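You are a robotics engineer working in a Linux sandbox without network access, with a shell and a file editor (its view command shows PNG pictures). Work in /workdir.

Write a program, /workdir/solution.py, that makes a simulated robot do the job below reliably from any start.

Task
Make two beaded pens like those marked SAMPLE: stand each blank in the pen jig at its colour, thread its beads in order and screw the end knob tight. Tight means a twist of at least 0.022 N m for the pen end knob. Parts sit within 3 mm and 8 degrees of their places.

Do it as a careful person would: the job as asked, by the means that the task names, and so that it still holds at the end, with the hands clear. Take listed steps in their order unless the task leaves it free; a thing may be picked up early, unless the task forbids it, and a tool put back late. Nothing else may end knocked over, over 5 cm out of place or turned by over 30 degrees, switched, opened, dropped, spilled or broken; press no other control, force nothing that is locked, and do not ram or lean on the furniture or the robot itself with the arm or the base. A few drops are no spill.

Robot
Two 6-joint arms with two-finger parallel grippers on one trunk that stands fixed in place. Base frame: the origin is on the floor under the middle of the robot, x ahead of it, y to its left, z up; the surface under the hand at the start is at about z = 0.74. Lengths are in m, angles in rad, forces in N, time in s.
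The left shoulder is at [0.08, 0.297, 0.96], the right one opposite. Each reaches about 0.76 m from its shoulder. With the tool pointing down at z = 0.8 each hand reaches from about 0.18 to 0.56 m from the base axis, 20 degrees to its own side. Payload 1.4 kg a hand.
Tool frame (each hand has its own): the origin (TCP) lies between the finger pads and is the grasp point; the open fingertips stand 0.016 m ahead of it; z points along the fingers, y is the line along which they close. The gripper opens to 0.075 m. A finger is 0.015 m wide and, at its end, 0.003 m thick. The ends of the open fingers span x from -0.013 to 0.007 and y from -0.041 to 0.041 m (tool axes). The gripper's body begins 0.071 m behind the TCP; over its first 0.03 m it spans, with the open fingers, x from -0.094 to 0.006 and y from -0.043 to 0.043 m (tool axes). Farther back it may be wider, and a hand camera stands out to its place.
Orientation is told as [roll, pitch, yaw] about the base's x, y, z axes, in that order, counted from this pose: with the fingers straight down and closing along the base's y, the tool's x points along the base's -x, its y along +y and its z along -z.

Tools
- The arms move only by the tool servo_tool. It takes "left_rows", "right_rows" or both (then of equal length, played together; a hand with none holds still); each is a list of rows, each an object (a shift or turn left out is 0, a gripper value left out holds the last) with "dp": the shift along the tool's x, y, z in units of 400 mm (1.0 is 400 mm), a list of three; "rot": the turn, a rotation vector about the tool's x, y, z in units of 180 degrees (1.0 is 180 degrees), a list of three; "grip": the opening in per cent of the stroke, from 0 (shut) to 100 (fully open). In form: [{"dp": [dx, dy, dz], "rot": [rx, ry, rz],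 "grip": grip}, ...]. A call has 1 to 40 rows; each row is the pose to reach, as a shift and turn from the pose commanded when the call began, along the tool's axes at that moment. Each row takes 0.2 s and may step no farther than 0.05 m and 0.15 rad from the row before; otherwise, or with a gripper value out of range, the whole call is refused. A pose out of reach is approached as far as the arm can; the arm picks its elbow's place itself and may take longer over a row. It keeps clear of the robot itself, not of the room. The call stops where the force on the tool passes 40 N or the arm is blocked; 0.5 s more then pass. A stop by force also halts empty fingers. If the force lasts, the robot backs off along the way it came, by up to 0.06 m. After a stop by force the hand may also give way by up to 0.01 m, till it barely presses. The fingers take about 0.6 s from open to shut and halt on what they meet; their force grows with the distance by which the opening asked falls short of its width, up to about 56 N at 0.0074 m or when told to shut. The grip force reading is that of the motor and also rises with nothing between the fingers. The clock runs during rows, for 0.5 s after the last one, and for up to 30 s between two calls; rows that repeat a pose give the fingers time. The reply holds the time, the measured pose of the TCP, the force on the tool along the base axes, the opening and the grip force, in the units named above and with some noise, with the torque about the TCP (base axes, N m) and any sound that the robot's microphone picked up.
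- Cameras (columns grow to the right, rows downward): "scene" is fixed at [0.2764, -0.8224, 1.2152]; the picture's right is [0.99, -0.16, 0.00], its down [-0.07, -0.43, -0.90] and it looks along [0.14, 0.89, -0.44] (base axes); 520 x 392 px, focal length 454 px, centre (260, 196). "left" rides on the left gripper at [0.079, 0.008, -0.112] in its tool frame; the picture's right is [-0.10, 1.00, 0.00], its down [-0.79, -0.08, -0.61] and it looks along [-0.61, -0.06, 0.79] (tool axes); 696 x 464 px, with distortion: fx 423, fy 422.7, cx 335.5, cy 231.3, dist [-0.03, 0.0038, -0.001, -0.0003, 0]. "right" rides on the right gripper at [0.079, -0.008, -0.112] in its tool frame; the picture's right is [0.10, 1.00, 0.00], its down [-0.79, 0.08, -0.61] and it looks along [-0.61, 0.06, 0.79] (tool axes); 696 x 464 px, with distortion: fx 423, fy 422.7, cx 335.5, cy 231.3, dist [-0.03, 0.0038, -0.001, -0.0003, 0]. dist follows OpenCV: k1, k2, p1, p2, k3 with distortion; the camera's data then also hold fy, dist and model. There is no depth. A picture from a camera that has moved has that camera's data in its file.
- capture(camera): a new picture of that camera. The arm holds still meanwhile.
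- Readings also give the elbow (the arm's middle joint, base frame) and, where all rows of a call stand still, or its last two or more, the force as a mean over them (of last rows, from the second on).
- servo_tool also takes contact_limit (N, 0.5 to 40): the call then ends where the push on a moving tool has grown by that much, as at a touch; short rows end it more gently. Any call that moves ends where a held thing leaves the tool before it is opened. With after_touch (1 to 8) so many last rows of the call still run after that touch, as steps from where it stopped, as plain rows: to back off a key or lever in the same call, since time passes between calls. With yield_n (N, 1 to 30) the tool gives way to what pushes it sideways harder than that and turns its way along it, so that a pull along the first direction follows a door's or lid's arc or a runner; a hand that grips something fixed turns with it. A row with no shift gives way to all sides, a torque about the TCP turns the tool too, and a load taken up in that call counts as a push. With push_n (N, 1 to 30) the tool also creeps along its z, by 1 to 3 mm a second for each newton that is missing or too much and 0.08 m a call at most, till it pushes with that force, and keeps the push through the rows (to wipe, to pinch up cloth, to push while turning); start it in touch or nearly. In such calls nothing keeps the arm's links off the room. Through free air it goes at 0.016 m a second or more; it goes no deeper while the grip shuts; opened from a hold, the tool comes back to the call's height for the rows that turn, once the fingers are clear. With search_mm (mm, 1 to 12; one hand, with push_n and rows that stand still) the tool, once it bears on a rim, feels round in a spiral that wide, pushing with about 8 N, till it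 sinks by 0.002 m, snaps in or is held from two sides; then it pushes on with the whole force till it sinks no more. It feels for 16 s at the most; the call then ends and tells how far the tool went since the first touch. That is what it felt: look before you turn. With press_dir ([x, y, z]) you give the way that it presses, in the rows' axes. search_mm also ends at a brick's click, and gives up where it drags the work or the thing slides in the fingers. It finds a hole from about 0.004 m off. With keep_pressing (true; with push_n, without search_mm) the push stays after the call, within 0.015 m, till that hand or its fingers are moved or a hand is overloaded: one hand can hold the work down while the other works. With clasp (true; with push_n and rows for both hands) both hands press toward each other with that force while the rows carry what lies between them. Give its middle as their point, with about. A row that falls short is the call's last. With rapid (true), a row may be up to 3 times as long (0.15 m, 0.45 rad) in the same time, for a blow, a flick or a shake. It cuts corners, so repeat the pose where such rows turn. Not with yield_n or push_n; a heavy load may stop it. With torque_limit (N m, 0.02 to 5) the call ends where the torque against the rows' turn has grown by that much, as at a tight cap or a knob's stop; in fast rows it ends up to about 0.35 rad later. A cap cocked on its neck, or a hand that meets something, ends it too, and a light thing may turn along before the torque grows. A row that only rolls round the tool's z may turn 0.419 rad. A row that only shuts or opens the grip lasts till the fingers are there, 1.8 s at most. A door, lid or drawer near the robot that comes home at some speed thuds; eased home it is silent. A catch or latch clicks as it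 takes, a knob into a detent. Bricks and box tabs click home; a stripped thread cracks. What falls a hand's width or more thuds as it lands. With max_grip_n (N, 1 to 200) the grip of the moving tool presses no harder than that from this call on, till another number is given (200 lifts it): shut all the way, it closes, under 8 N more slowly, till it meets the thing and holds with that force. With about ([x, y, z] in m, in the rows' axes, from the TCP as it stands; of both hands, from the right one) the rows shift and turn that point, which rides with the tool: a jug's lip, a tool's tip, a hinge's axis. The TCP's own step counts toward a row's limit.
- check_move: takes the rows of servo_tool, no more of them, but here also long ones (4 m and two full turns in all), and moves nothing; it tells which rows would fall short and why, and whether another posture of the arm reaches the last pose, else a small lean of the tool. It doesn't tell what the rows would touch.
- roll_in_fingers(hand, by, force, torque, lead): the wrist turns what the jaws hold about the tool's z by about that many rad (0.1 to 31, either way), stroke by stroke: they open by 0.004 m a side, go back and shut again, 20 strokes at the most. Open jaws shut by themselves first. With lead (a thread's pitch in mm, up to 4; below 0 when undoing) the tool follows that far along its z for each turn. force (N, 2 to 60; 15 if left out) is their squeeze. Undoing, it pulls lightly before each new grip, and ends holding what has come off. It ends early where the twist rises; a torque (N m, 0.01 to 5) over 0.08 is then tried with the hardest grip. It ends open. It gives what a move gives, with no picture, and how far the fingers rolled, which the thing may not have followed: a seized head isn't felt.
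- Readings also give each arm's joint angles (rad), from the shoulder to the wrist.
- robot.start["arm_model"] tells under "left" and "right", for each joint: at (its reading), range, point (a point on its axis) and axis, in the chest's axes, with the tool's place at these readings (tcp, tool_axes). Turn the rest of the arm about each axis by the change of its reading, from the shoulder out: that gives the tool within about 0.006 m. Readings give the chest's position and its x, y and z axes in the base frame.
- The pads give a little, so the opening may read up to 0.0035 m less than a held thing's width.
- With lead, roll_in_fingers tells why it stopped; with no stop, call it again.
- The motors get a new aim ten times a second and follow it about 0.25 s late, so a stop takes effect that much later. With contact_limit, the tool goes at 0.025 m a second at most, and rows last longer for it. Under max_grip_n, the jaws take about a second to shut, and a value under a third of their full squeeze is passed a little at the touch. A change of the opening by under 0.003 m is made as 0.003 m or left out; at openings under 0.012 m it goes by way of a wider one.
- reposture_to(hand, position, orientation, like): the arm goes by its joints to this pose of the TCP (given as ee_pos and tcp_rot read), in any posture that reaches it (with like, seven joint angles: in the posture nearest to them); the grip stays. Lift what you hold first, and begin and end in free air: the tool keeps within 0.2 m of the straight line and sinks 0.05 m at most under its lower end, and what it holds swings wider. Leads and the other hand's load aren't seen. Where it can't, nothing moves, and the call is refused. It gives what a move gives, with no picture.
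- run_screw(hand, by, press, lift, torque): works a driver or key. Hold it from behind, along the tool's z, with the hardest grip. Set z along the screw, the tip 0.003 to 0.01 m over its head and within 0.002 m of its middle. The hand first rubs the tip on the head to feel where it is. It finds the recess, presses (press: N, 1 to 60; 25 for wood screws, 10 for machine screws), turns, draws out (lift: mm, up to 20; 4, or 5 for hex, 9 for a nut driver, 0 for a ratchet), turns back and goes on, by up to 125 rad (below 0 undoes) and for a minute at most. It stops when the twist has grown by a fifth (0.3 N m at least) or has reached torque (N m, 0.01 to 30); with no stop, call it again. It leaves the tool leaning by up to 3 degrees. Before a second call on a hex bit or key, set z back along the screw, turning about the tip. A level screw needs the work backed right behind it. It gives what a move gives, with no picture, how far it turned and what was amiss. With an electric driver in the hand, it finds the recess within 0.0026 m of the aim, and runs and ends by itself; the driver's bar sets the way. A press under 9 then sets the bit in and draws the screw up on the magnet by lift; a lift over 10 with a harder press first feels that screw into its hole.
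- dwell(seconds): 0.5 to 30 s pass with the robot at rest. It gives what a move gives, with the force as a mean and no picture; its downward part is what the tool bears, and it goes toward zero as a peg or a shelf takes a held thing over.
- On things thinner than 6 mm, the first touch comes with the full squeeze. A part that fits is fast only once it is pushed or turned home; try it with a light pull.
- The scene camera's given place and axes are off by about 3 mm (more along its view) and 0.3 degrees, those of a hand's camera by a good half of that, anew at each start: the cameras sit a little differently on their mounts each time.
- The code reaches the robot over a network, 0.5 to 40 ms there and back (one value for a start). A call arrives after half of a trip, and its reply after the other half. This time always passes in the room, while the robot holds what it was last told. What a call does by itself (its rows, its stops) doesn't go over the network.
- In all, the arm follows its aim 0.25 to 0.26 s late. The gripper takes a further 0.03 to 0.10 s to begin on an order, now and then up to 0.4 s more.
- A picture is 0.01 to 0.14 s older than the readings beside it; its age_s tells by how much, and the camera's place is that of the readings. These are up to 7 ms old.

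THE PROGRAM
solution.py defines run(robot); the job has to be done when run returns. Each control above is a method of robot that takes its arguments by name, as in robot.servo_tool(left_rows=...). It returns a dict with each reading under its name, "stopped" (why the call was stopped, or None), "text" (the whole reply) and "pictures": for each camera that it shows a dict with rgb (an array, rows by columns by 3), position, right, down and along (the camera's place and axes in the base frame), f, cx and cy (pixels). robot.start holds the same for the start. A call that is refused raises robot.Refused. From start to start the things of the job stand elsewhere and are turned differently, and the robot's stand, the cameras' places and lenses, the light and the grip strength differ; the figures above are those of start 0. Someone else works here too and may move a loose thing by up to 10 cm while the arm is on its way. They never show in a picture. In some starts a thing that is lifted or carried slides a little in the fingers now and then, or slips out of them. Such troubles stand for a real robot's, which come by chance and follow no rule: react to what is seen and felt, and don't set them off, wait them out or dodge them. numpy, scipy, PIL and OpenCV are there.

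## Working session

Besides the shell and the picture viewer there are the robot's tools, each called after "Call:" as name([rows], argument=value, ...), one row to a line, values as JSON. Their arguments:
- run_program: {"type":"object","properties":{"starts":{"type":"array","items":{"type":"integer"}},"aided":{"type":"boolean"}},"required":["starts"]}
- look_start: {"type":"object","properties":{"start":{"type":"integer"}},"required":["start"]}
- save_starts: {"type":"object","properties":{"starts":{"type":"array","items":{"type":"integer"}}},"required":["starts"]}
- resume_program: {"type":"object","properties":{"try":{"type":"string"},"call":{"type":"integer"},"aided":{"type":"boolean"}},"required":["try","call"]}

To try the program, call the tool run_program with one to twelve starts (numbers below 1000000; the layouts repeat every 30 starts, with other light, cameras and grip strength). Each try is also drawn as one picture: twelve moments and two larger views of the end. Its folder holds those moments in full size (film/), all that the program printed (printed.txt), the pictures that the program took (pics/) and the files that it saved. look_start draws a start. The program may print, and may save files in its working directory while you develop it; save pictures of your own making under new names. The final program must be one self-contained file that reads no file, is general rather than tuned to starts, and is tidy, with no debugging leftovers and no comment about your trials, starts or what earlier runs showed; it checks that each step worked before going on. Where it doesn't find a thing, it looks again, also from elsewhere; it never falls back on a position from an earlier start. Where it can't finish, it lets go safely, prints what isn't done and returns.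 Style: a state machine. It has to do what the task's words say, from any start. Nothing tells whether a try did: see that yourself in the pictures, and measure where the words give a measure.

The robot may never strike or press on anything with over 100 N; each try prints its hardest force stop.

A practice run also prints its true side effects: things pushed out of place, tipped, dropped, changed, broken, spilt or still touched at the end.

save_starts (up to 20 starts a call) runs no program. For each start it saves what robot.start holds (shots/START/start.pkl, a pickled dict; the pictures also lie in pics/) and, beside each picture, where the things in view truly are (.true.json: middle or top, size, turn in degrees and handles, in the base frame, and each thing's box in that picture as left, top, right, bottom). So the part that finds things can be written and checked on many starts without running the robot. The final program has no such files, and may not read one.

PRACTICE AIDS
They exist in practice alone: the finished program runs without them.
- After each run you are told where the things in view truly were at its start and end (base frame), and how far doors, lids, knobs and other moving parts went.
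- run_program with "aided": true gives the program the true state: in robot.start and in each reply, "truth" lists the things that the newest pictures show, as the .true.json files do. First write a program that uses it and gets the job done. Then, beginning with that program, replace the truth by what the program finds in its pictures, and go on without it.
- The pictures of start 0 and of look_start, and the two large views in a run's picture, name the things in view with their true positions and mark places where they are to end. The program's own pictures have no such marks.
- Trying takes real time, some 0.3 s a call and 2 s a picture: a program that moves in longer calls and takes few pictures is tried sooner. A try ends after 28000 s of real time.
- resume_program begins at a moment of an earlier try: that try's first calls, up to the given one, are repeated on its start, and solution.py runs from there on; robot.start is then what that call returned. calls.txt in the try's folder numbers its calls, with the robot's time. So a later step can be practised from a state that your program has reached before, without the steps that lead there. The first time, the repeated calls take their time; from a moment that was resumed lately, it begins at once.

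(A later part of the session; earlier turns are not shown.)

Call:
run_program(starts=[199,200,201,202,203,204,205,206,207,208])

```text
start 199: the program ran to its end; ended at 1796 s after 1198 calls; force stops 0; side effects: none; picture: runs/099_start199/film.png
truly, at the start (base frame, m): pink pen blank middle [0.653, 0.046, 0.827], turned -92.0 degrees; cream ball bead middle [0.54, -0.396, 0.756], turned 158.0 degrees; gold spacer bead middle [0.425, -0.479, 0.744], turned 128.0 degrees; red book bead middle [0.507, 0.093, 0.759], turned -90.0 degrees; gold spacer bead middle [0.428, -0.195, 0.744], turned -166.0 degrees; pink ball bead middle [0.348, -0.095, 0.748], turned 163.0 degrees; teal pen blank middle [0.655, 0.106, 0.827], turned -92.0 degrees; purple cube bead middle [0.507, 0.047, 0.755], turned -90.0 degrees; yellow daisy bead middle [0.383, -0.411, 0.745], turned -154.0 degrees; white barrel bead middle [0.405, -0.159, 0.75], turned 130.0 degrees; gold spacer bead middle [0.482, -0.344, 0.752], turned -88.0 degrees; green ball bead middle [0.566, -0.042, 0.748], turned 138.0 degrees; pen end knob middle [0.507, 0.139, 0.756], turned -90.0 degrees; pen end knob middle [0.459, 0.047, 0.756], turned -90.0 degrees; blue ball bead middle [0.459, 0.139, 0.756], turned -90.0 degrees; letter f block middle [0.453, 0.235, 0.752], turned -95.0 degrees
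truly, at the end (base frame, m): pink pen blank middle [0.497, -0.105, 0.828], turned -101.0 degrees; cream ball bead middle [0.496, -0.105, 0.842], turned -170.0 degrees; gold spacer bead middle [0.496, -0.174, 0.884], turned 170.0 degrees; red book bead middle [0.495, -0.105, 0.869], turned -135.0 degrees; gold spacer bead middle [0.496, -0.105, 0.854], turned -165.0 degrees; teal pen blank middle [0.497, -0.174, 0.828], turned -125.0 degrees; purple cube bead middle [0.497, -0.174, 0.842], turned -75.0 degrees; yellow daisy bead middle [0.497, -0.174, 0.854], turned -113.0 degrees; white barrel bead middle [0.496, -0.174, 0.869], turned 158.0 degrees; gold spacer bead middle [0.495, -0.105, 0.884], turned -58.0 degrees; green ball bead middle [0.496, -0.174, 0.896], turned 133.0 degrees; pen end knob middle [0.496, -0.174, 0.913], turned -50.0 degrees; letter r block middle [0.453, 0.355, 0.752], turned -85.0 degrees; letter l block middle [0.453, 0.295, 0.752], turned -94.0 degrees; letter f block middle [0.453, 0.235, 0.752], turned -95.0 degrees; orange cube bead middle [0.483, -0.39, 0.755], turned -88.0 degrees
inspect: the white barrel is no longer where it was
The pink pen is done.
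The teal pen is done.

start 200: the program ran to its end; ended at 1938 s after 1344 calls; force stops 0; side effects: none; picture: runs/099_start200/film.png
truly, at the start (base frame, m): pink pen blank middle [0.635, 0.07, 0.827], turned -90.0 degrees; cream ball bead middle [0.55, -0.309, 0.748], turned -61.0 degrees; gold spacer bead middle [0.461, -0.394, 0.748], turned 113.0 degrees; red book bead middle [0.423, 0.124, 0.759], turned -119.0 degrees; gold spacer bead middle [0.495, -0.227, 0.752], turned -86.0 degrees; pink ball bead middle [0.37, -0.08, 0.748], turned -83.0 degrees; teal pen blank middle [0.635, 0.13, 0.827], turned -90.0 degrees; purple cube bead middle [0.49, 0.11, 0.747], turned -168.0 degrees; yellow daisy bead middle [0.533, -0.464, 0.745], turned 8.0 degrees; white barrel bead middle [0.313, -0.224, 0.75], turned -180.0 degrees; gold spacer bead middle [0.482, -0.274, 0.752], turned 59.0 degrees; green ball bead middle [0.621, -0.077, 0.748], turned 40.0 degrees; pen end knob middle [0.532, 0.187, 0.748], turned -87.0 degrees; pen end knob middle [0.324, 0.078, 0.756], turned -112.0 degrees; blue ball bead middle [0.383, 0.196, 0.756], turned -120.0 degrees; bead board middle [0.37, 0.124, 0.746], turned -120.0 degrees
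truly, at the end (base frame, m): pink pen blank middle [0.498, -0.056, 0.828], turned -127.0 degrees; cream ball bead middle [0.498, -0.056, 0.842], turned -42.0 degrees; gold spacer bead middle [0.501, -0.124, 0.884], turned 179.0 degrees; red book bead middle [0.498, -0.057, 0.869], turned -161.0 degrees; gold spacer bead middle [0.498, -0.056, 0.854], turned -116.0 degrees; pink ball bead middle [0.498, -0.058, 0.896], turned -115.0 degrees; teal pen blank middle [0.499, -0.125, 0.828], turned -112.0 degrees; purple cube bead middle [0.499, -0.125, 0.841], turned -153.0 degrees; yellow daisy bead middle [0.5, -0.124, 0.854], turned 56.0 degrees; white barrel bead middle [0.5, -0.124, 0.869], turned 171.0 degrees; gold spacer bead middle [0.498, -0.057, 0.884], turned 81.0 degrees; green ball bead middle [0.501, -0.124, 0.896], turned 25.0 degrees; pen end knob middle [0.501, -0.125, 0.913], turned -178.0 degrees; pen end knob middle [0.498, -0.058, 0.913], turned -71.0 degrees; orange cube bead middle [0.454, -0.322, 0.755], turned -86.0 degrees; bead board middle [0.476, -0.297, 0.746], turned -86.0 degrees
inspect: the end knob is no longer where it was
The pink pen is done.
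The teal pen is done.

start 201: the program ran to its end; ended at 1880 s after 1318 calls; force stops 0; side effects: none; picture: runs/099_start201/film.png
truly, at the start (base frame, m): pink pen blank middle [0.635, 0.149, 0.827], turned -75.0 degrees; cream ball bead middle [0.51, -0.311, 0.756], turned -164.0 degrees; gold spacer bead middle [0.438, -0.333, 0.752], turned -91.0 degrees; red book bead middle [0.473, 0.21, 0.759], turned -89.0 degrees; gold spacer bead middle [0.554, -0.119, 0.744], turned 170.0 degrees; pink ball bead middle [0.432, 0.028, 0.748], turned 168.0 degrees; teal pen blank middle [0.619, 0.207, 0.827], turned -75.0 degrees; purple cube bead middle [0.473, 0.164, 0.755], turned -89.0 degrees; yellow daisy bead middle [0.577, -0.303, 0.745], turned -137.0 degrees; white barrel bead middle [0.434, -0.134, 0.75], turned 31.0 degrees; gold spacer bead middle [0.441, -0.241, 0.752], turned -91.0 degrees; green ball bead middle [0.587, 0.048, 0.748], turned 111.0 degrees; pen end knob middle [0.472, 0.256, 0.756], turned -89.0 degrees; pen end knob middle [0.405, 0.142, 0.756], turned -27.0 degrees; blue ball bead middle [0.424, 0.256, 0.756], turned -89.0 degrees; orange cube bead middle [0.439, -0.287, 0.755], turned -91.0 degrees
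truly, at the end (base frame, m): pink pen blank middle [0.497, -0.006, 0.828], turned -129.0 degrees; cream ball bead middle [0.497, -0.006, 0.842], turned -96.0 degrees; gold spacer bead middle [0.496, -0.075, 0.884], turned -46.0 degrees; red book bead middle [0.497, -0.006, 0.869], turned -129.0 degrees; gold spacer bead middle [0.496, -0.007, 0.884], turned -165.0 degrees; pink ball bead middle [0.496, -0.006, 0.896], turned 161.0 degrees; teal pen blank middle [0.497, -0.075, 0.828], turned -103.0 degrees; purple cube bead middle [0.496, -0.075, 0.841], turned -163.0 degrees; yellow daisy bead middle [0.497, -0.075, 0.854], turned -138.0 degrees; white barrel bead middle [0.496, -0.075, 0.869], turned -2.0 degrees; gold spacer bead middle [0.497, -0.006, 0.854], turned -70.0 degrees; green ball bead middle [0.496, -0.075, 0.896], turned 65.0 degrees; pen end knob middle [0.496, -0.075, 0.913], turned -77.0 degrees; pen end knob middle [0.495, -0.007, 0.913], turned 5.0 degrees; blue ball bead middle [0.424, 0.256, 0.756], turned -89.0 degrees; orange cube bead middle [0.439, -0.287, 0.755], turned -91.0 degrees
The pink pen is done.
The teal pen is done.

start 202: the program ran to its end; ended at 1892 s after 1317 calls; force stops 0; side effects: none; picture: runs/099_start202/film.png
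truly, at the start (base frame, m): pink pen blank middle [0.602, -0.005, 0.827], turned -73.0 degrees; cream ball bead middle [0.523, -0.382, 0.756], turned -45.0 degrees; gold spacer bead middle [0.41, -0.256, 0.744], turned 86.0 degrees; red book bead middle [0.438, 0.179, 0.759], turned -76.0 degrees; gold spacer bead middle [0.577, -0.289, 0.744], turned -62.0 degrees; pink ball bead middle [0.429, -0.043, 0.748], turned -64.0 degrees; teal pen blank middle [0.585, 0.052, 0.827], turned -73.0 degrees; purple cube bead middle [0.449, 0.134, 0.755], turned -76.0 degrees; yellow daisy bead middle [0.542, -0.438, 0.753], turned -160.0 degrees; white barrel bead middle [0.42, -0.158, 0.75], turned 138.0 degrees; gold spacer bead middle [0.486, -0.323, 0.752], turned -97.0 degrees; green ball bead middle [0.426, 0.017, 0.748], turned -133.0 degrees; pen end knob middle [0.491, 0.218, 0.747], turned -83.0 degrees; pen end knob middle [0.402, 0.122, 0.756], turned -76.0 degrees; blue ball bead middle [0.38, 0.212, 0.756], turned -76.0 degrees; bead board middle [0.42, 0.15, 0.746], turned -76.0 degrees
truly, at the end (base frame, m): pink pen blank middle [0.498, -0.055, 0.828], turned -87.0 degrees; cream ball bead middle [0.498, -0.055, 0.842], turned 4.0 degrees; gold spacer bead middle [0.499, -0.055, 0.884], turned 96.0 degrees; red book bead middle [0.499, -0.055, 0.869], turned -139.0 degrees; gold spacer bead middle [0.496, -0.127, 0.884], turned -43.0 degrees; pink ball bead middle [0.499, -0.055, 0.896], turned -75.0 degrees; teal pen blank middle [0.497, -0.126, 0.828], turned -85.0 degrees; purple cube bead middle [0.498, -0.126, 0.841], turned -74.0 degrees; yellow daisy bead middle [0.497, -0.127, 0.854], turned -110.0 degrees; white barrel bead middle [0.497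, -0.127, 0.869], turned 137.0 degrees; gold spacer bead middle [0.499, -0.055, 0.854], turned -77.0 degrees; green ball bead middle [0.496, -0.127, 0.896], turned -153.0 degrees; pen end knob middle [0.496, -0.127, 0.913], turned 18.0 degrees; pen end knob middle [0.499, -0.055, 0.913], turned -81.0 degrees; blue ball bead middle [0.379, 0.211, 0.756], turned -76.0 degrees; letter l block middle [0.453, 0.345, 0.752], turned -94.0 degrees
thread: the green ball does not go on the rod
The pink pen is done.
The teal pen is done.

start 203: the program ran to its end; ended at 203 s after 235 calls; force stops 0; side effects: none; picture: runs/099_start203/film.png
truly, at the start (base frame, m): pink pen blank middle [0.681, 0.001, 0.827], turned -63.0 degrees; cream ball bead middle [0.492, -0.388, 0.756], turned -69.0 degrees; gold spacer bead middle [0.463, -0.448, 0.752], turned -69.0 degrees; red book bead middle [0.556, 0.178, 0.746], turned -93.0 degrees; gold spacer bead middle [0.424, -0.205, 0.744], turned 106.0 degrees; pink ball bead middle [0.429, -0.041, 0.748], turned 62.0 degrees; teal pen blank middle [0.654, 0.055, 0.827], turned -63.0 degrees; purple cube bead middle [0.513, 0.059, 0.755], turned 122.0 degrees; yellow daisy bead middle [0.508, -0.431, 0.753], turned -69.0 degrees; white barrel bead middle [0.386, -0.155, 0.75], turned 153.0 degrees; gold spacer bead middle [0.43, -0.362, 0.752], turned -69.0 degrees; green ball bead middle [0.579, -0.048, 0.748], turned 62.0 degrees; pen end knob middle [0.498, 0.167, 0.756], turned -72.0 degrees; pen end knob middle [0.476, 0.085, 0.756], turned 160.0 degrees; letter r block middle [0.453, 0.355, 0.752], turned -85.0 degrees; orange cube bead middle [0.447, -0.405, 0.755], turned -69.0 degrees
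truly, at the end (base frame, m): pink pen blank middle [0.681, 0.001, 0.827], turned -63.0 degrees; cream ball bead middle [0.492, -0.388, 0.756], turned -69.0 degrees; gold spacer bead middle [0.463, -0.448, 0.752], turned -69.0 degrees; red book bead middle [0.556, 0.178, 0.746], turned -93.0 degrees; gold spacer bead middle [0.424, -0.205, 0.744], turned 106.0 degrees; pink ball bead middle [0.429, -0.041, 0.748], turned 62.0 degrees; teal pen blank middle [0.654, 0.055, 0.827], turned -63.0 degrees; purple cube bead middle [0.513, 0.059, 0.755], turned 122.0 degrees; yellow daisy bead middle [0.508, -0.431, 0.753], turned -69.0 degrees; white barrel bead middle [0.386, -0.155, 0.75], turned 153.0 degrees; gold spacer bead middle [0.43, -0.362, 0.752], turned -69.0 degrees; green ball bead middle [0.579, -0.048, 0.748], turned 62.0 degrees; pen end knob middle [0.498, 0.167, 0.756], turned -72.0 degrees; pen end knob middle [0.476, 0.085, 0.756], turned 160.0 degrees; letter r block middle [0.453, 0.355, 0.752], turned -85.0 degrees; letter l block middle [0.453, 0.295, 0.752], turned -94.0 degrees
survey: the jig or the samples are not seen clearly
survey: the jig or the samples are not seen clearly
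survey: the jig or the samples are not seen clearly
survey: the jig or the samples are not seen clearly
survey: the jig or the samples are not seen clearly
Not done: the pink blank does not stand in the jig.
Not done: the teal blank does not stand in the jig.

start 204: the program ran to its end; ended at 1745 s after 1158 calls; force stops 0; side effects: none; picture: runs/099_start204/film.png
truly, at the start (base frame, m): pink pen blank middle [0.641, -0.109, 0.827], turned -92.0 degrees; cream ball bead middle [0.504, -0.375, 0.756], turned -102.0 degrees; gold spacer bead middle [0.391, -0.3, 0.744], turned 131.0 degrees; red book bead middle [0.513, 0.099, 0.759], turned 42.0 degrees; gold spacer bead middle [0.569, -0.165, 0.744], turned 87.0 degrees; pink ball bead middle [0.368, -0.082, 0.748], turned -159.0 degrees; teal pen blank middle [0.643, -0.049, 0.827], turned -92.0 degrees; purple cube bead middle [0.516, 0.031, 0.755], turned 162.0 degrees; yellow daisy bead middle [0.494, -0.42, 0.753], turned -102.0 degrees; white barrel bead middle [0.383, -0.226, 0.75], turned -166.0 degrees; gold spacer bead middle [0.484, -0.271, 0.752], turned -6.0 degrees; green ball bead middle [0.402, -0.128, 0.748], turned -148.0 degrees; pen end knob middle [0.465, 0.147, 0.756], turned 109.0 degrees; pen end knob middle [0.449, 0.041, 0.756], turned -134.0 degrees; blue ball bead middle [0.439, 0.121, 0.756], turned -77.0 degrees; bead board middle [0.478, 0.06, 0.746], turned -77.0 degrees
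truly, at the end (base frame, m): pink pen blank middle [0.497, -0.106, 0.828], turned -88.0 degrees; cream ball bead middle [0.497, -0.106, 0.842], turned -71.0 degrees; gold spacer bead middle [0.496, -0.174, 0.884], turned 133.0 degrees; red book bead middle [0.497, -0.106, 0.869], turned 21.0 degrees; gold spacer bead middle [0.497, -0.106, 0.854], turned 75.0 degrees; pink ball bead middle [0.496, -0.107, 0.896], turned -177.0 degrees; teal pen blank middle [0.497, -0.174, 0.828], turned -126.0 degrees; purple cube bead middle [0.497, -0.175, 0.841], turned -156.0 degrees; yellow daisy bead middle [0.496, -0.174, 0.854], turned -80.0 degrees; white barrel bead middle [0.496, -0.174, 0.869], turned -178.0 degrees; gold spacer bead middle [0.497, -0.106, 0.884], turned -62.0 degrees; green ball bead middle [0.496, -0.174, 0.896], turned -166.0 degrees; pen end knob middle [0.496, -0.174, 0.913], turned 137.0 degrees; pen end knob middle [0.496, -0.107, 0.913], turned -84.0 degrees; orange cube bead middle [0.456, -0.365, 0.755], turned -102.0 degrees; bead board middle [0.484, -0.348, 0.746], turned -102.0 degrees
The pink pen is done.
The teal pen is done.

start 205: the program ran to its end; ended at 1716 s after 1140 calls; force stops 0; side effects: none; picture: runs/099_start205/film.png
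truly, at the start (base frame, m): pink pen blank middle [0.642, 0.125, 0.827], turned -113.0 degrees; cream ball bead middle [0.515, -0.197, 0.756], turned -73.0 degrees; gold spacer bead middle [0.477, -0.238, 0.752], turned 112.0 degrees; red book bead middle [0.58, 0.287, 0.751], turned 74.0 degrees; gold spacer bead middle [0.615, 0.058, 0.744], turned 39.0 degrees; pink ball bead middle [0.355, 0.189, 0.748], turned -87.0 degrees; teal pen blank middle [0.666, 0.18, 0.827], turned -113.0 degrees; purple cube bead middle [0.57, 0.184, 0.747], turned 131.0 degrees; yellow daisy bead middle [0.585, -0.343, 0.745], turned 162.0 degrees; white barrel bead middle [0.369, 0.021, 0.75], turned 160.0 degrees; gold spacer bead middle [0.472, -0.156, 0.752], turned 89.0 degrees; green ball bead middle [0.507, 0.201, 0.756], turned -90.0 degrees; pen end knob middle [0.685, 0.313, 0.748], turned 149.0 degrees; pen end knob middle [0.459, 0.247, 0.756], turned -90.0 degrees; lamp leaf middle [0.318, -0.608, 0.766], turned -90.0 degrees; blue ball bead middle [0.459, 0.339, 0.756], turned -90.0 degrees
truly, at the end (base frame, m): pink pen blank middle [0.499, 0.095, 0.828], turned -121.0 degrees; cream ball bead middle [0.5, 0.095, 0.842], turned -43.0 degrees; gold spacer bead middle [0.5, 0.094, 0.884], turned 73.0 degrees; red book bead middle [0.5, 0.094, 0.869], turned 62.0 degrees; gold spacer bead middle [0.496, 0.026, 0.884], turned 44.0 degrees; pink ball bead middle [0.5, 0.094, 0.896], turned -94.0 degrees; teal pen blank middle [0.497, 0.026, 0.828], turned -104.0 degrees; purple cube bead middle [0.496, 0.026, 0.841], turned 147.0 degrees; yellow daisy bead middle [0.497, 0.026, 0.854], turned -162.0 degrees; white barrel bead middle [0.496, 0.026, 0.869],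 turned 166.0 degrees; gold spacer bead middle [0.499, 0.094, 0.854], turned 114.0 degrees; green ball bead middle [0.495, 0.026, 0.896], turned -71.0 degrees; pen end knob middle [0.495, 0.026, 0.913], turned -179.0 degrees; pen end knob middle [0.501, 0.095, 0.913], turned -49.0 degrees; blue ball bead middle [0.459, 0.339, 0.756], turned -90.0 degrees; bead board middle [0.482, 0.27, 0.746], turned -90.0 degrees
The pink pen is done.
The teal pen is done.

start 206: the program ran to its end; ended at 1845 s after 1255 calls; force stops 0; side effects: none; picture: runs/099_start206/film.png
truly, at the start (base frame, m): pink pen blank middle [0.671, 0.119, 0.827], turned -126.0 degrees; cream ball bead middle [0.554, -0.272, 0.756], turned -74.0 degrees; gold spacer bead middle [0.52, -0.329, 0.752], turned -74.0 degrees; red book bead middle [0.484, 0.224, 0.759], turned -78.0 degrees; gold spacer bead middle [0.528, -0.183, 0.752], turned -74.0 degrees; pink ball bead middle [0.358, 0.07, 0.748], turned 64.0 degrees; teal pen blank middle [0.706, 0.168, 0.827], turned -126.0 degrees; purple cube bead middle [0.555, 0.172, 0.747], turned 166.0 degrees; yellow daisy bead middle [0.55, -0.419, 0.745], turned -148.0 degrees; white barrel bead middle [0.402, -0.182, 0.75], turned -2.0 degrees; gold spacer bead middle [0.495, -0.241, 0.752], turned -74.0 degrees; green ball bead middle [0.448, 0.06, 0.748], turned -51.0 degrees; pen end knob middle [0.474, 0.269, 0.756], turned -78.0 degrees; pen end knob middle [0.446, 0.141, 0.756], turned -144.0 degrees; blue ball bead middle [0.427, 0.259, 0.756], turned -78.0 degrees; bead board middle [0.465, 0.197, 0.746], turned -78.0 degrees
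truly, at the end (base frame, m): pink pen blank middle [0.497, -0.005, 0.828], turned 172.0 degrees; cream ball bead middle [0.497, -0.005, 0.842], turned -83.0 degrees; gold spacer bead middle [0.498, -0.078, 0.884], turned -4.0 degrees; red book bead middle [0.495, -0.006, 0.869], turned -173.0 degrees; gold spacer bead middle [0.495, -0.006, 0.884], turned -37.0 degrees; pink ball bead middle [0.495, -0.005, 0.896], turned -3.0 degrees; teal pen blank middle [0.498, -0.076, 0.828], turned -126.0 degrees; purple cube bead middle [0.498, -0.076, 0.841], turned 141.0 degrees; yellow daisy bead middle [0.498, -0.077, 0.854], turned -107.0 degrees; white barrel bead middle [0.498, -0.077, 0.869], turned 6.0 degrees; gold spacer bead middle [0.496, -0.005, 0.854], turned -100.0 degrees; green ball bead middle [0.498, -0.078, 0.896], turned -70.0 degrees; pen end knob middle [0.495, -0.005, 0.913], turned -71.0 degrees; pen end knob middle [0.498, -0.077, 0.913], turned -88.0 degrees; orange cube bead middle [0.506, -0.285, 0.755], turned -74.0 degrees; bead board middle [0.464, 0.197, 0.746], turned -78.0 degrees
inspect: the yellow daisy is no longer where it was
The pink pen is done.
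The teal pen is done.

start 207: the program ran to its end; ended at 1792 s after 1184 calls; force stops 0; side effects: none; picture: runs/099_start207/film.png
truly, at the start (base frame, m): pink pen blank middle [0.677, 0.014, 0.827], turned -63.0 degrees; cream ball bead middle [0.583, -0.277, 0.748], turned 33.0 degrees; gold spacer bead middle [0.395, -0.488, 0.744], turned 44.0 degrees; red book bead middle [0.486, 0.131, 0.759], turned -83.0 degrees; gold spacer bead middle [0.507, -0.281, 0.752], turned -90.0 degrees; pink ball bead middle [0.443, -0.031, 0.748], turned 22.0 degrees; teal pen blank middle [0.649, 0.068, 0.827], turned -63.0 degrees; purple cube bead middle [0.51, 0.081, 0.755], turned 71.0 degrees; yellow daisy bead middle [0.565, -0.468, 0.745], turned 10.0 degrees; white barrel bead middle [0.344, -0.299, 0.75], turned -156.0 degrees; gold spacer bead middle [0.483, -0.325, 0.752], turned -9.0 degrees; pen end knob middle [0.491, 0.18, 0.756], turned -152.0 degrees; pen end knob middle [0.452, 0.071, 0.756], turned -77.0 degrees; blue ball bead middle [0.433, 0.171, 0.756], turned -83.0 degrees; letter f block middle [0.453, 0.235, 0.752], turned -95.0 degrees; bead board middle [0.465, 0.105, 0.746], turned -83.0 degrees
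truly, at the end (base frame, m): pink pen blank middle [0.497, -0.106, 0.828], turned -74.0 degrees; cream ball bead middle [0.497, -0.106, 0.842], turned 51.0 degrees; gold spacer bead middle [0.498, -0.174, 0.884], turned 75.0 degrees; red book bead middle [0.496, -0.105, 0.869], turned -135.0 degrees; gold spacer bead middle [0.496, -0.106, 0.884], turned -120.0 degrees; pink ball bead middle [0.496, -0.106, 0.896], turned 13.0 degrees; teal pen blank middle [0.498, -0.175, 0.828], turned -84.0 degrees; purple cube bead middle [0.498, -0.174, 0.841], turned 38.0 degrees; yellow daisy bead middle [0.498, -0.174, 0.854], turned 38.0 degrees; white barrel bead middle [0.498, -0.174, 0.869], turned -157.0 degrees; gold spacer bead middle [0.496, -0.106, 0.854], turned 9.0 degrees; green ball bead middle [0.498, -0.174, 0.896], turned -83.0 degrees; pen end knob middle [0.498, -0.175, 0.913], turned -136.0 degrees; pen end knob middle [0.496, -0.106, 0.913], turned -23.0 degrees; orange cube bead middle [0.459, -0.373, 0.755], turned -90.0 degrees; bead board middle [0.483, -0.35, 0.746], turned -90.0 degrees
The pink pen is done.
The teal pen is done.

start 208: the program ran to its end; ended at 1910 s after 1276 calls; force stops 0; side effects: none; picture: runs/099_start208/film.png
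truly, at the start (base frame, m): pink pen blank middle [0.654, -0.001, 0.827], turned -115.0 degrees; cream ball bead middle [0.434, -0.347, 0.756], turned -89.0 degrees; gold spacer bead middle [0.541, -0.403, 0.744], turned 44.0 degrees; red book bead middle [0.497, 0.125, 0.759], turned -66.0 degrees; gold spacer bead middle [0.554, -0.245, 0.744], turned 83.0 degrees; pink ball bead middle [0.381, -0.05, 0.748], turned -115.0 degrees; teal pen blank middle [0.679, 0.054, 0.827], turned -115.0 degrees; purple cube bead middle [0.515, 0.083, 0.755], turned -66.0 degrees; yellow daisy bead middle [0.443, -0.443, 0.745], turned 33.0 degrees; white barrel bead middle [0.509, -0.277, 0.75], turned -85.0 degrees; gold spacer bead middle [0.386, -0.301, 0.752], turned -89.0 degrees; green ball bead middle [0.626, -0.082, 0.748], turned 135.0 degrees; pen end knob middle [0.536, 0.17, 0.747], turned -104.0 degrees; pen end knob middle [0.464, 0.068, 0.756], turned 91.0 degrees; blue ball bead middle [0.434, 0.147, 0.756], turned -66.0 degrees; letter f block middle [0.453, 0.235, 0.752], turned -95.0 degrees
truly, at the end (base frame, m): pink pen blank middle [0.497, -0.105, 0.828], turned -124.0 degrees; cream ball bead middle [0.496, -0.105, 0.842], turned -44.0 degrees; gold spacer bead middle [0.495, -0.105, 0.884], turned 79.0 degrees; red book bead middle [0.496, -0.105, 0.869], turned -67.0 degrees; gold spacer bead middle [0.496, -0.106, 0.854], turned 89.0 degrees; pink ball bead middle [0.495, -0.105, 0.896], turned -130.0 degrees; teal pen blank middle [0.499, -0.174, 0.828], turned -151.0 degrees; purple cube bead middle [0.499, -0.174, 0.841], turned -76.0 degrees; yellow daisy bead middle [0.5, -0.174, 0.854], turned 68.0 degrees; white barrel bead middle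 [0.5, -0.174, 0.869], turned -69.0 degrees; gold spacer bead middle [0.501, -0.174, 0.884], turned -74.0 degrees; green ball bead middle [0.501, -0.174, 0.896], turned 88.0 degrees; pen end knob middle [0.495, -0.105, 0.913], turned 83.0 degrees; pen end knob middle [0.501, -0.174, 0.913], turned 133.0 degrees; orange cube bead middle [0.386, -0.348, 0.755], turned -89.0 degrees; bead board middle [0.41, -0.324, 0.746], turned -89.0 degrees
inspect: the end knob is no longer where it was
The pink pen is done.
The teal pen is done.
```

View /workdir/runs/099_start199/film.png

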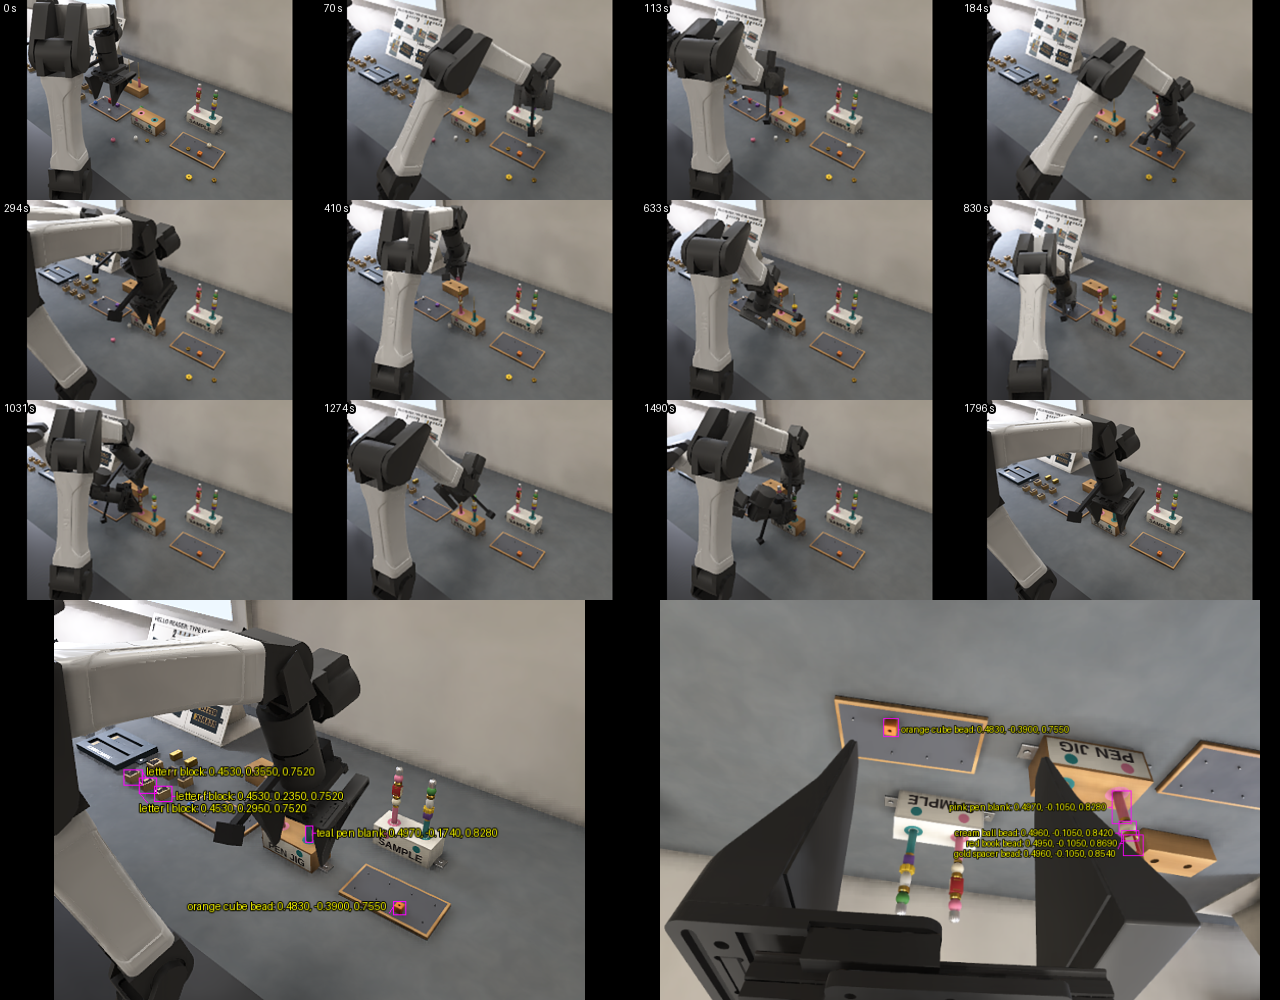

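View /workdir/runs/099_start203/film.png

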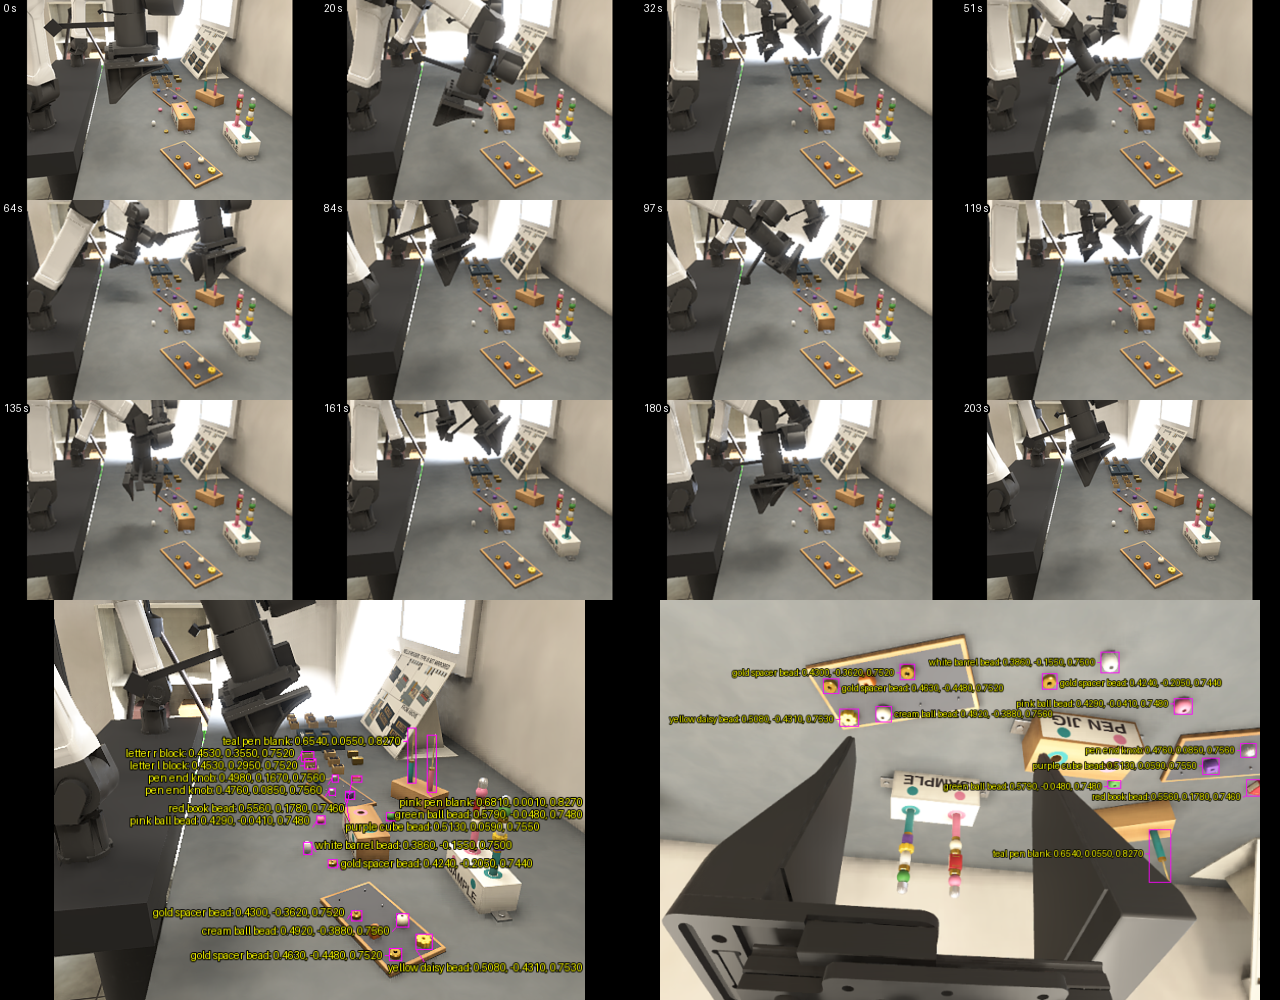

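```bash
cd /workdir && ls runs/099_start203 runs/099_start203/pics | head -60; grep -n "def find_fixtures" -A75 dev/pens.py
```

```text
runs/099_start203:
calls.txt
film
film.png
pics
printed.txt
solution.py

runs/099_start203/pics:
000_left.json
000_left.png
000_right.json
000_right.png
000_scene.json
000_scene.png
003_left.json
003_left.png
004_right.json
004_right.png
007_left.json
007_left.png
008_right.json
008_right.png
010_left.json
010_left.png
011_right.json
011_right.png
013_left.json
013_left.png
014_right.json
014_right.png
017_left.json
017_left.png
018_right.json
018_right.png
020_left.json
020_left.png
021_right.json
021_right.png
023_left.json
023_left.png
024_right.json
024_right.png
027_left.json
027_left.png
028_right.json
028_right.png
030_left.json
030_left.png
031_right.json
031_right.png
033_left.json
033_left.png
034_right.json
034_right.png
037_left.json
037_left.png
038_right.json
038_right.png
040_left.json
1373:    def find_fixtures(self, views):
1374-        """The jig and the block of samples each bear a pink and a teal ring, the one on wood, the other on white."""
1375-        top = mosaic(views, (JIG_TOP + SAMPLE_TOP) / 2)
1376-        distance = norm(np.moveaxis(np.mgrid[-10:11, -10:11], 0, -1)) * CELL
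1377-        ring, land = abs(distance - 0.0105) < 0.003, distance > 0.016
1378-        template = np.float32(ring / ring.sum() - 0.5 * land / land.sum())
1379-        pinks, teals = (peaks(cv2.filter2D(kind.colour.likeness(top), -1, template), 8, 0.12) for kind in RINGS.values())
1380-        pairs = [(a, b) for a in pinks for b in teals if abs(norm(a - b) - 0.07) < 0.012]
1381-        jigs, samples = [], []
1382-        for pair in pairs:
1383-            face = Solid(*np.mean(pair, 0), 0, 0, 0, 0.12, 0.05, heading(pair[0] - pair[1]))
1384-            _, saturation, brightness = np.median(top[footprint([face], 0)], 0)
1385-            if saturation > 0.22:
1386-                jigs.append([fit_upright(kind, np.r_[place, JIG_TOP], views) for kind, place in zip(RINGS.values(), pair)])
1387-            elif brightness > 122:
1388-                samples.append([fit_upright(stub(kind), np.r_[place, STANDING - JIG_TOP + SAMPLE_TOP], views, reach=0.012)
1389-                                for kind, place in zip(BLANKS.values(), pair)])
1390-        if not jigs or not samples:
1391-            raise Setback('the jig or the samples are not in view')
1392-        rings, pens = (max(options, key=lambda fits: min(fit.quality for fit in fits)) for options in (jigs, samples))
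1393-        if min(fit.quality for fit in rings + pens) < 0.5:
1394-            raise Setback('the jig or the samples are not seen clearly')
1395-        self.holes = {name: np.r_[fit.pose.p[:2], JIG_TOP] for name, fit in zip(BLANKS, rings)}
1396-        self.samples = {name: fit.pose.p for name, fit in zip(BLANKS, pens)}
1397-        self.fixtures = [Solid(x, y, TABLE, TABLE + 0.185, 0.012) for x, y, _ in self.samples.values()]
1398-        for (a, b), high in ((self.holes.values(), JIG_TOP), (self.samples.values(), SAMPLE_TOP)):
1399-            x, y, _ = (a + b) / 2
1400-            self.fixtures += [Solid(x, y, TABLE, high, 0, 0.13, 0.06, heading(a - b)),
1401-                              Solid(x, y, TABLE, TAB, 0, 0.17, 0.02, heading(a - b))]
1402-
1403-    def read_sample(self, name, views):
1404-        """The row of beads, from the collar up, that best explains a sample pen; each picture may be a little off."""
1405-        collar = self.samples[name] + BLANK_COLLAR * UP
1406-        full, slack = round(STACK / MM), 9
1407-
1408-        def evidence(patch):
1409-            """For the patch's kind of bead at each shift aside and each height of its lower end."""
1410-            kind = patch.kind
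1411-            aside, rise = np.mgrid[-10:11:2, -slack:full + slack][..., None] * MM
1412-            centres = (collar + aside * patch.frame.R[:, 0] + (rise + kind.height / 2) * UP).reshape(-1, 3)
1413-            outlines = [patch.match(centres, np.tile(rot_z(turn), (len(centres), 1, 1)))[0]
1414-                        for turn in np.arange(8 if kind.square else 1) * math.pi / 8]
1415-            return (np.max(outlines, 0) + 0.5 * patch.colouring(centres)).reshape(rise.shape[:2])
1416-
1417-        worth = {}
1418-        for kind in BEADS:
1419-            patches = patches_of(dataclasses.replace(kind, bores=()), collar + STACK / 2 * UP, views, most=4, margin=0.046)
1420-            if len(patches) < 2:
1421-                raise Setback(f'the {name} sample is not in view')
1422-            worth[kind] = round(kind.height / MM), np.array([evidence(patch) for patch in patches])
1423-
1424-        def rows(beads, height, total):
1425-            if height == full:
1426-                yield total.max((1, 2)).mean() / full - 0.02 * len(beads), beads
1427-            for kind, (step, table) in worth.items():
1428-                if height + step <= full:
1429-                    yield from rows(beads + [kind], height + step, total + step * table[..., height:height + 2 * slack + 1])
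1430-
1431-        (rival, _), (merit, beads) = sorted(rows([], 0, 0), key=lambda row: row[0])[-2:]
1432-        if merit < 0.6 or merit < rival + 0.04:
1433-            raise Setback(f'the {name} sample is not seen clearly')
1434-        return beads
1435-
1436-    def find_loose(self, views):
1437-        """Make the list of loose things anew."""
1438-        self.holder, self.boards, self.clutter, self.parts = [], [], [], []
1439-        self.find_holder(views)
1440-        self.find_lying_blanks(views)
1441-        low = mosaic(views, RIM, self.tall_solids())
1442-        self.find_boards(BOARD.colour.likeness(low), views)
1443-        layers = [evened(layer) for layer in (low, *(mosaic(views, z, self.tall_solids()) for z in (TABLE + 0.006, FELT + 0.012)))]
1444-        found = []
1445-        for kind in BEADS + [KNOB]:
1446-            response = np.max([blobs(kind.colour.likeness(layer)) for layer in layers[:2 + (kind is KNOB)]], 0)
1447-            for place in peaks(response, 18 if kind is GOLD else 10, 0.18):
1448-                found.append(self.locate(kind, np.r_[place, self.supports(np.r_[place, 0])[0] + kind.height / 2], views))
```

```bash
cd /workdir && ls dev tmp | head -150; tail -3 runs/099_start199/calls.txt; ls runs/099_start199/pics | tail -70 | grep png | tr '\n' ' '
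```

```text
dev:
__pycache__
base.py
bore.py
build.sh
collect2.py
collect3.py
collect4.py
crop.py
data.py
drift.py
ed.py
errs.py
errs2.py
exp_knob.py
go.sh
insp.py
k6.sh
k8.sh
kfit.py
knob1.py
knob2.py
knob3.py
knob4.py
knob5.py
knob6.py
knob7.py
knob8.py
knobset.py
koff.py
lg.sh
lint.py
m.py
mkck.py
mont.py
ov.py
pc.py
pens.py
picks.py
play.py
play2.py
pm.py
pnp.py
pnp2.py
recon.py
reheld.py
revs.py
rv.py
sfm.py
sfm2.py
sfm2show.py
sk2.py
sk3.py
sk4.py
sk5.py
sk6.py
skew.py
sol_070.py
sol_087.py
sol_089.py
sol_099.py
t1.py
tfirst.py
tfix.py
tknob.py
tloc.py
tlook.py
tloose.py
tplan.py
tplan2.py
tplan3.py
tplan4.py
trace_dev.py
trod.py
tsample.py
tsample2.py
tsample3.py
tscene.py
tside.py
tspot.py
tspot2.py
tsurvey.py
ttip.py
ttip2.py
ttip3.py
why.py
xp.py
zig.py

tmp:
K.pkl
W.pkl
a.png
a0.png
a1.png
a11.png
a2.png
b.png
ba_028_start3.pkl
ba_028_start4.pkl
ba_028_start7.pkl
ba_028_start9.pkl
bore0.pkl
bore1.pkl
c1.py
c2.py
c3.py
c4.py
c5.py
c6.py
c7.py
c8.py
e.py
e1.py
e2.py
e3.py
e4.py
e5.py
e6.py
e7.py
e8.py
firsts.pkl
kf.pkl
kfit2.py
kin0.py
knobs.pkl
looks.pkl
loose.pkl
m0.png
m1.png
m8.png
mask.png
mont.py
o0
o0.txt
o1
o1.txt
o2.txt
obs.pkl
pnp_041_start50.pkl
pnp_x41.pkl
pnp_x50.pkl
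q1.py
q10.py
q2.py
q3.py
q4.py
q5.py
q6.py
q7.py
1196 1792.4 s capture
1197 1793.7 s check_move
1198 1796.0 s servo_tool
736_right.png 741_left.png 744_left.png 750_right.png 752_right.png 757_right.png 761_right.png 768_right.png 769_left.png 778_right.png 779_left.png 788_right.png 789_left.png 795_right.png 796_left.png 806_right.png 807_left.png 813_right.png 814_left.png 826_right.png 827_left.png 842_right.png 847_right.png 854_right.png 857_right.png 860_right.png 863_right.png 868_left.png 880_right.png 882_right.png 982_right.png 985_right.png 988_right.png 992_right.png 997_left.png 
```

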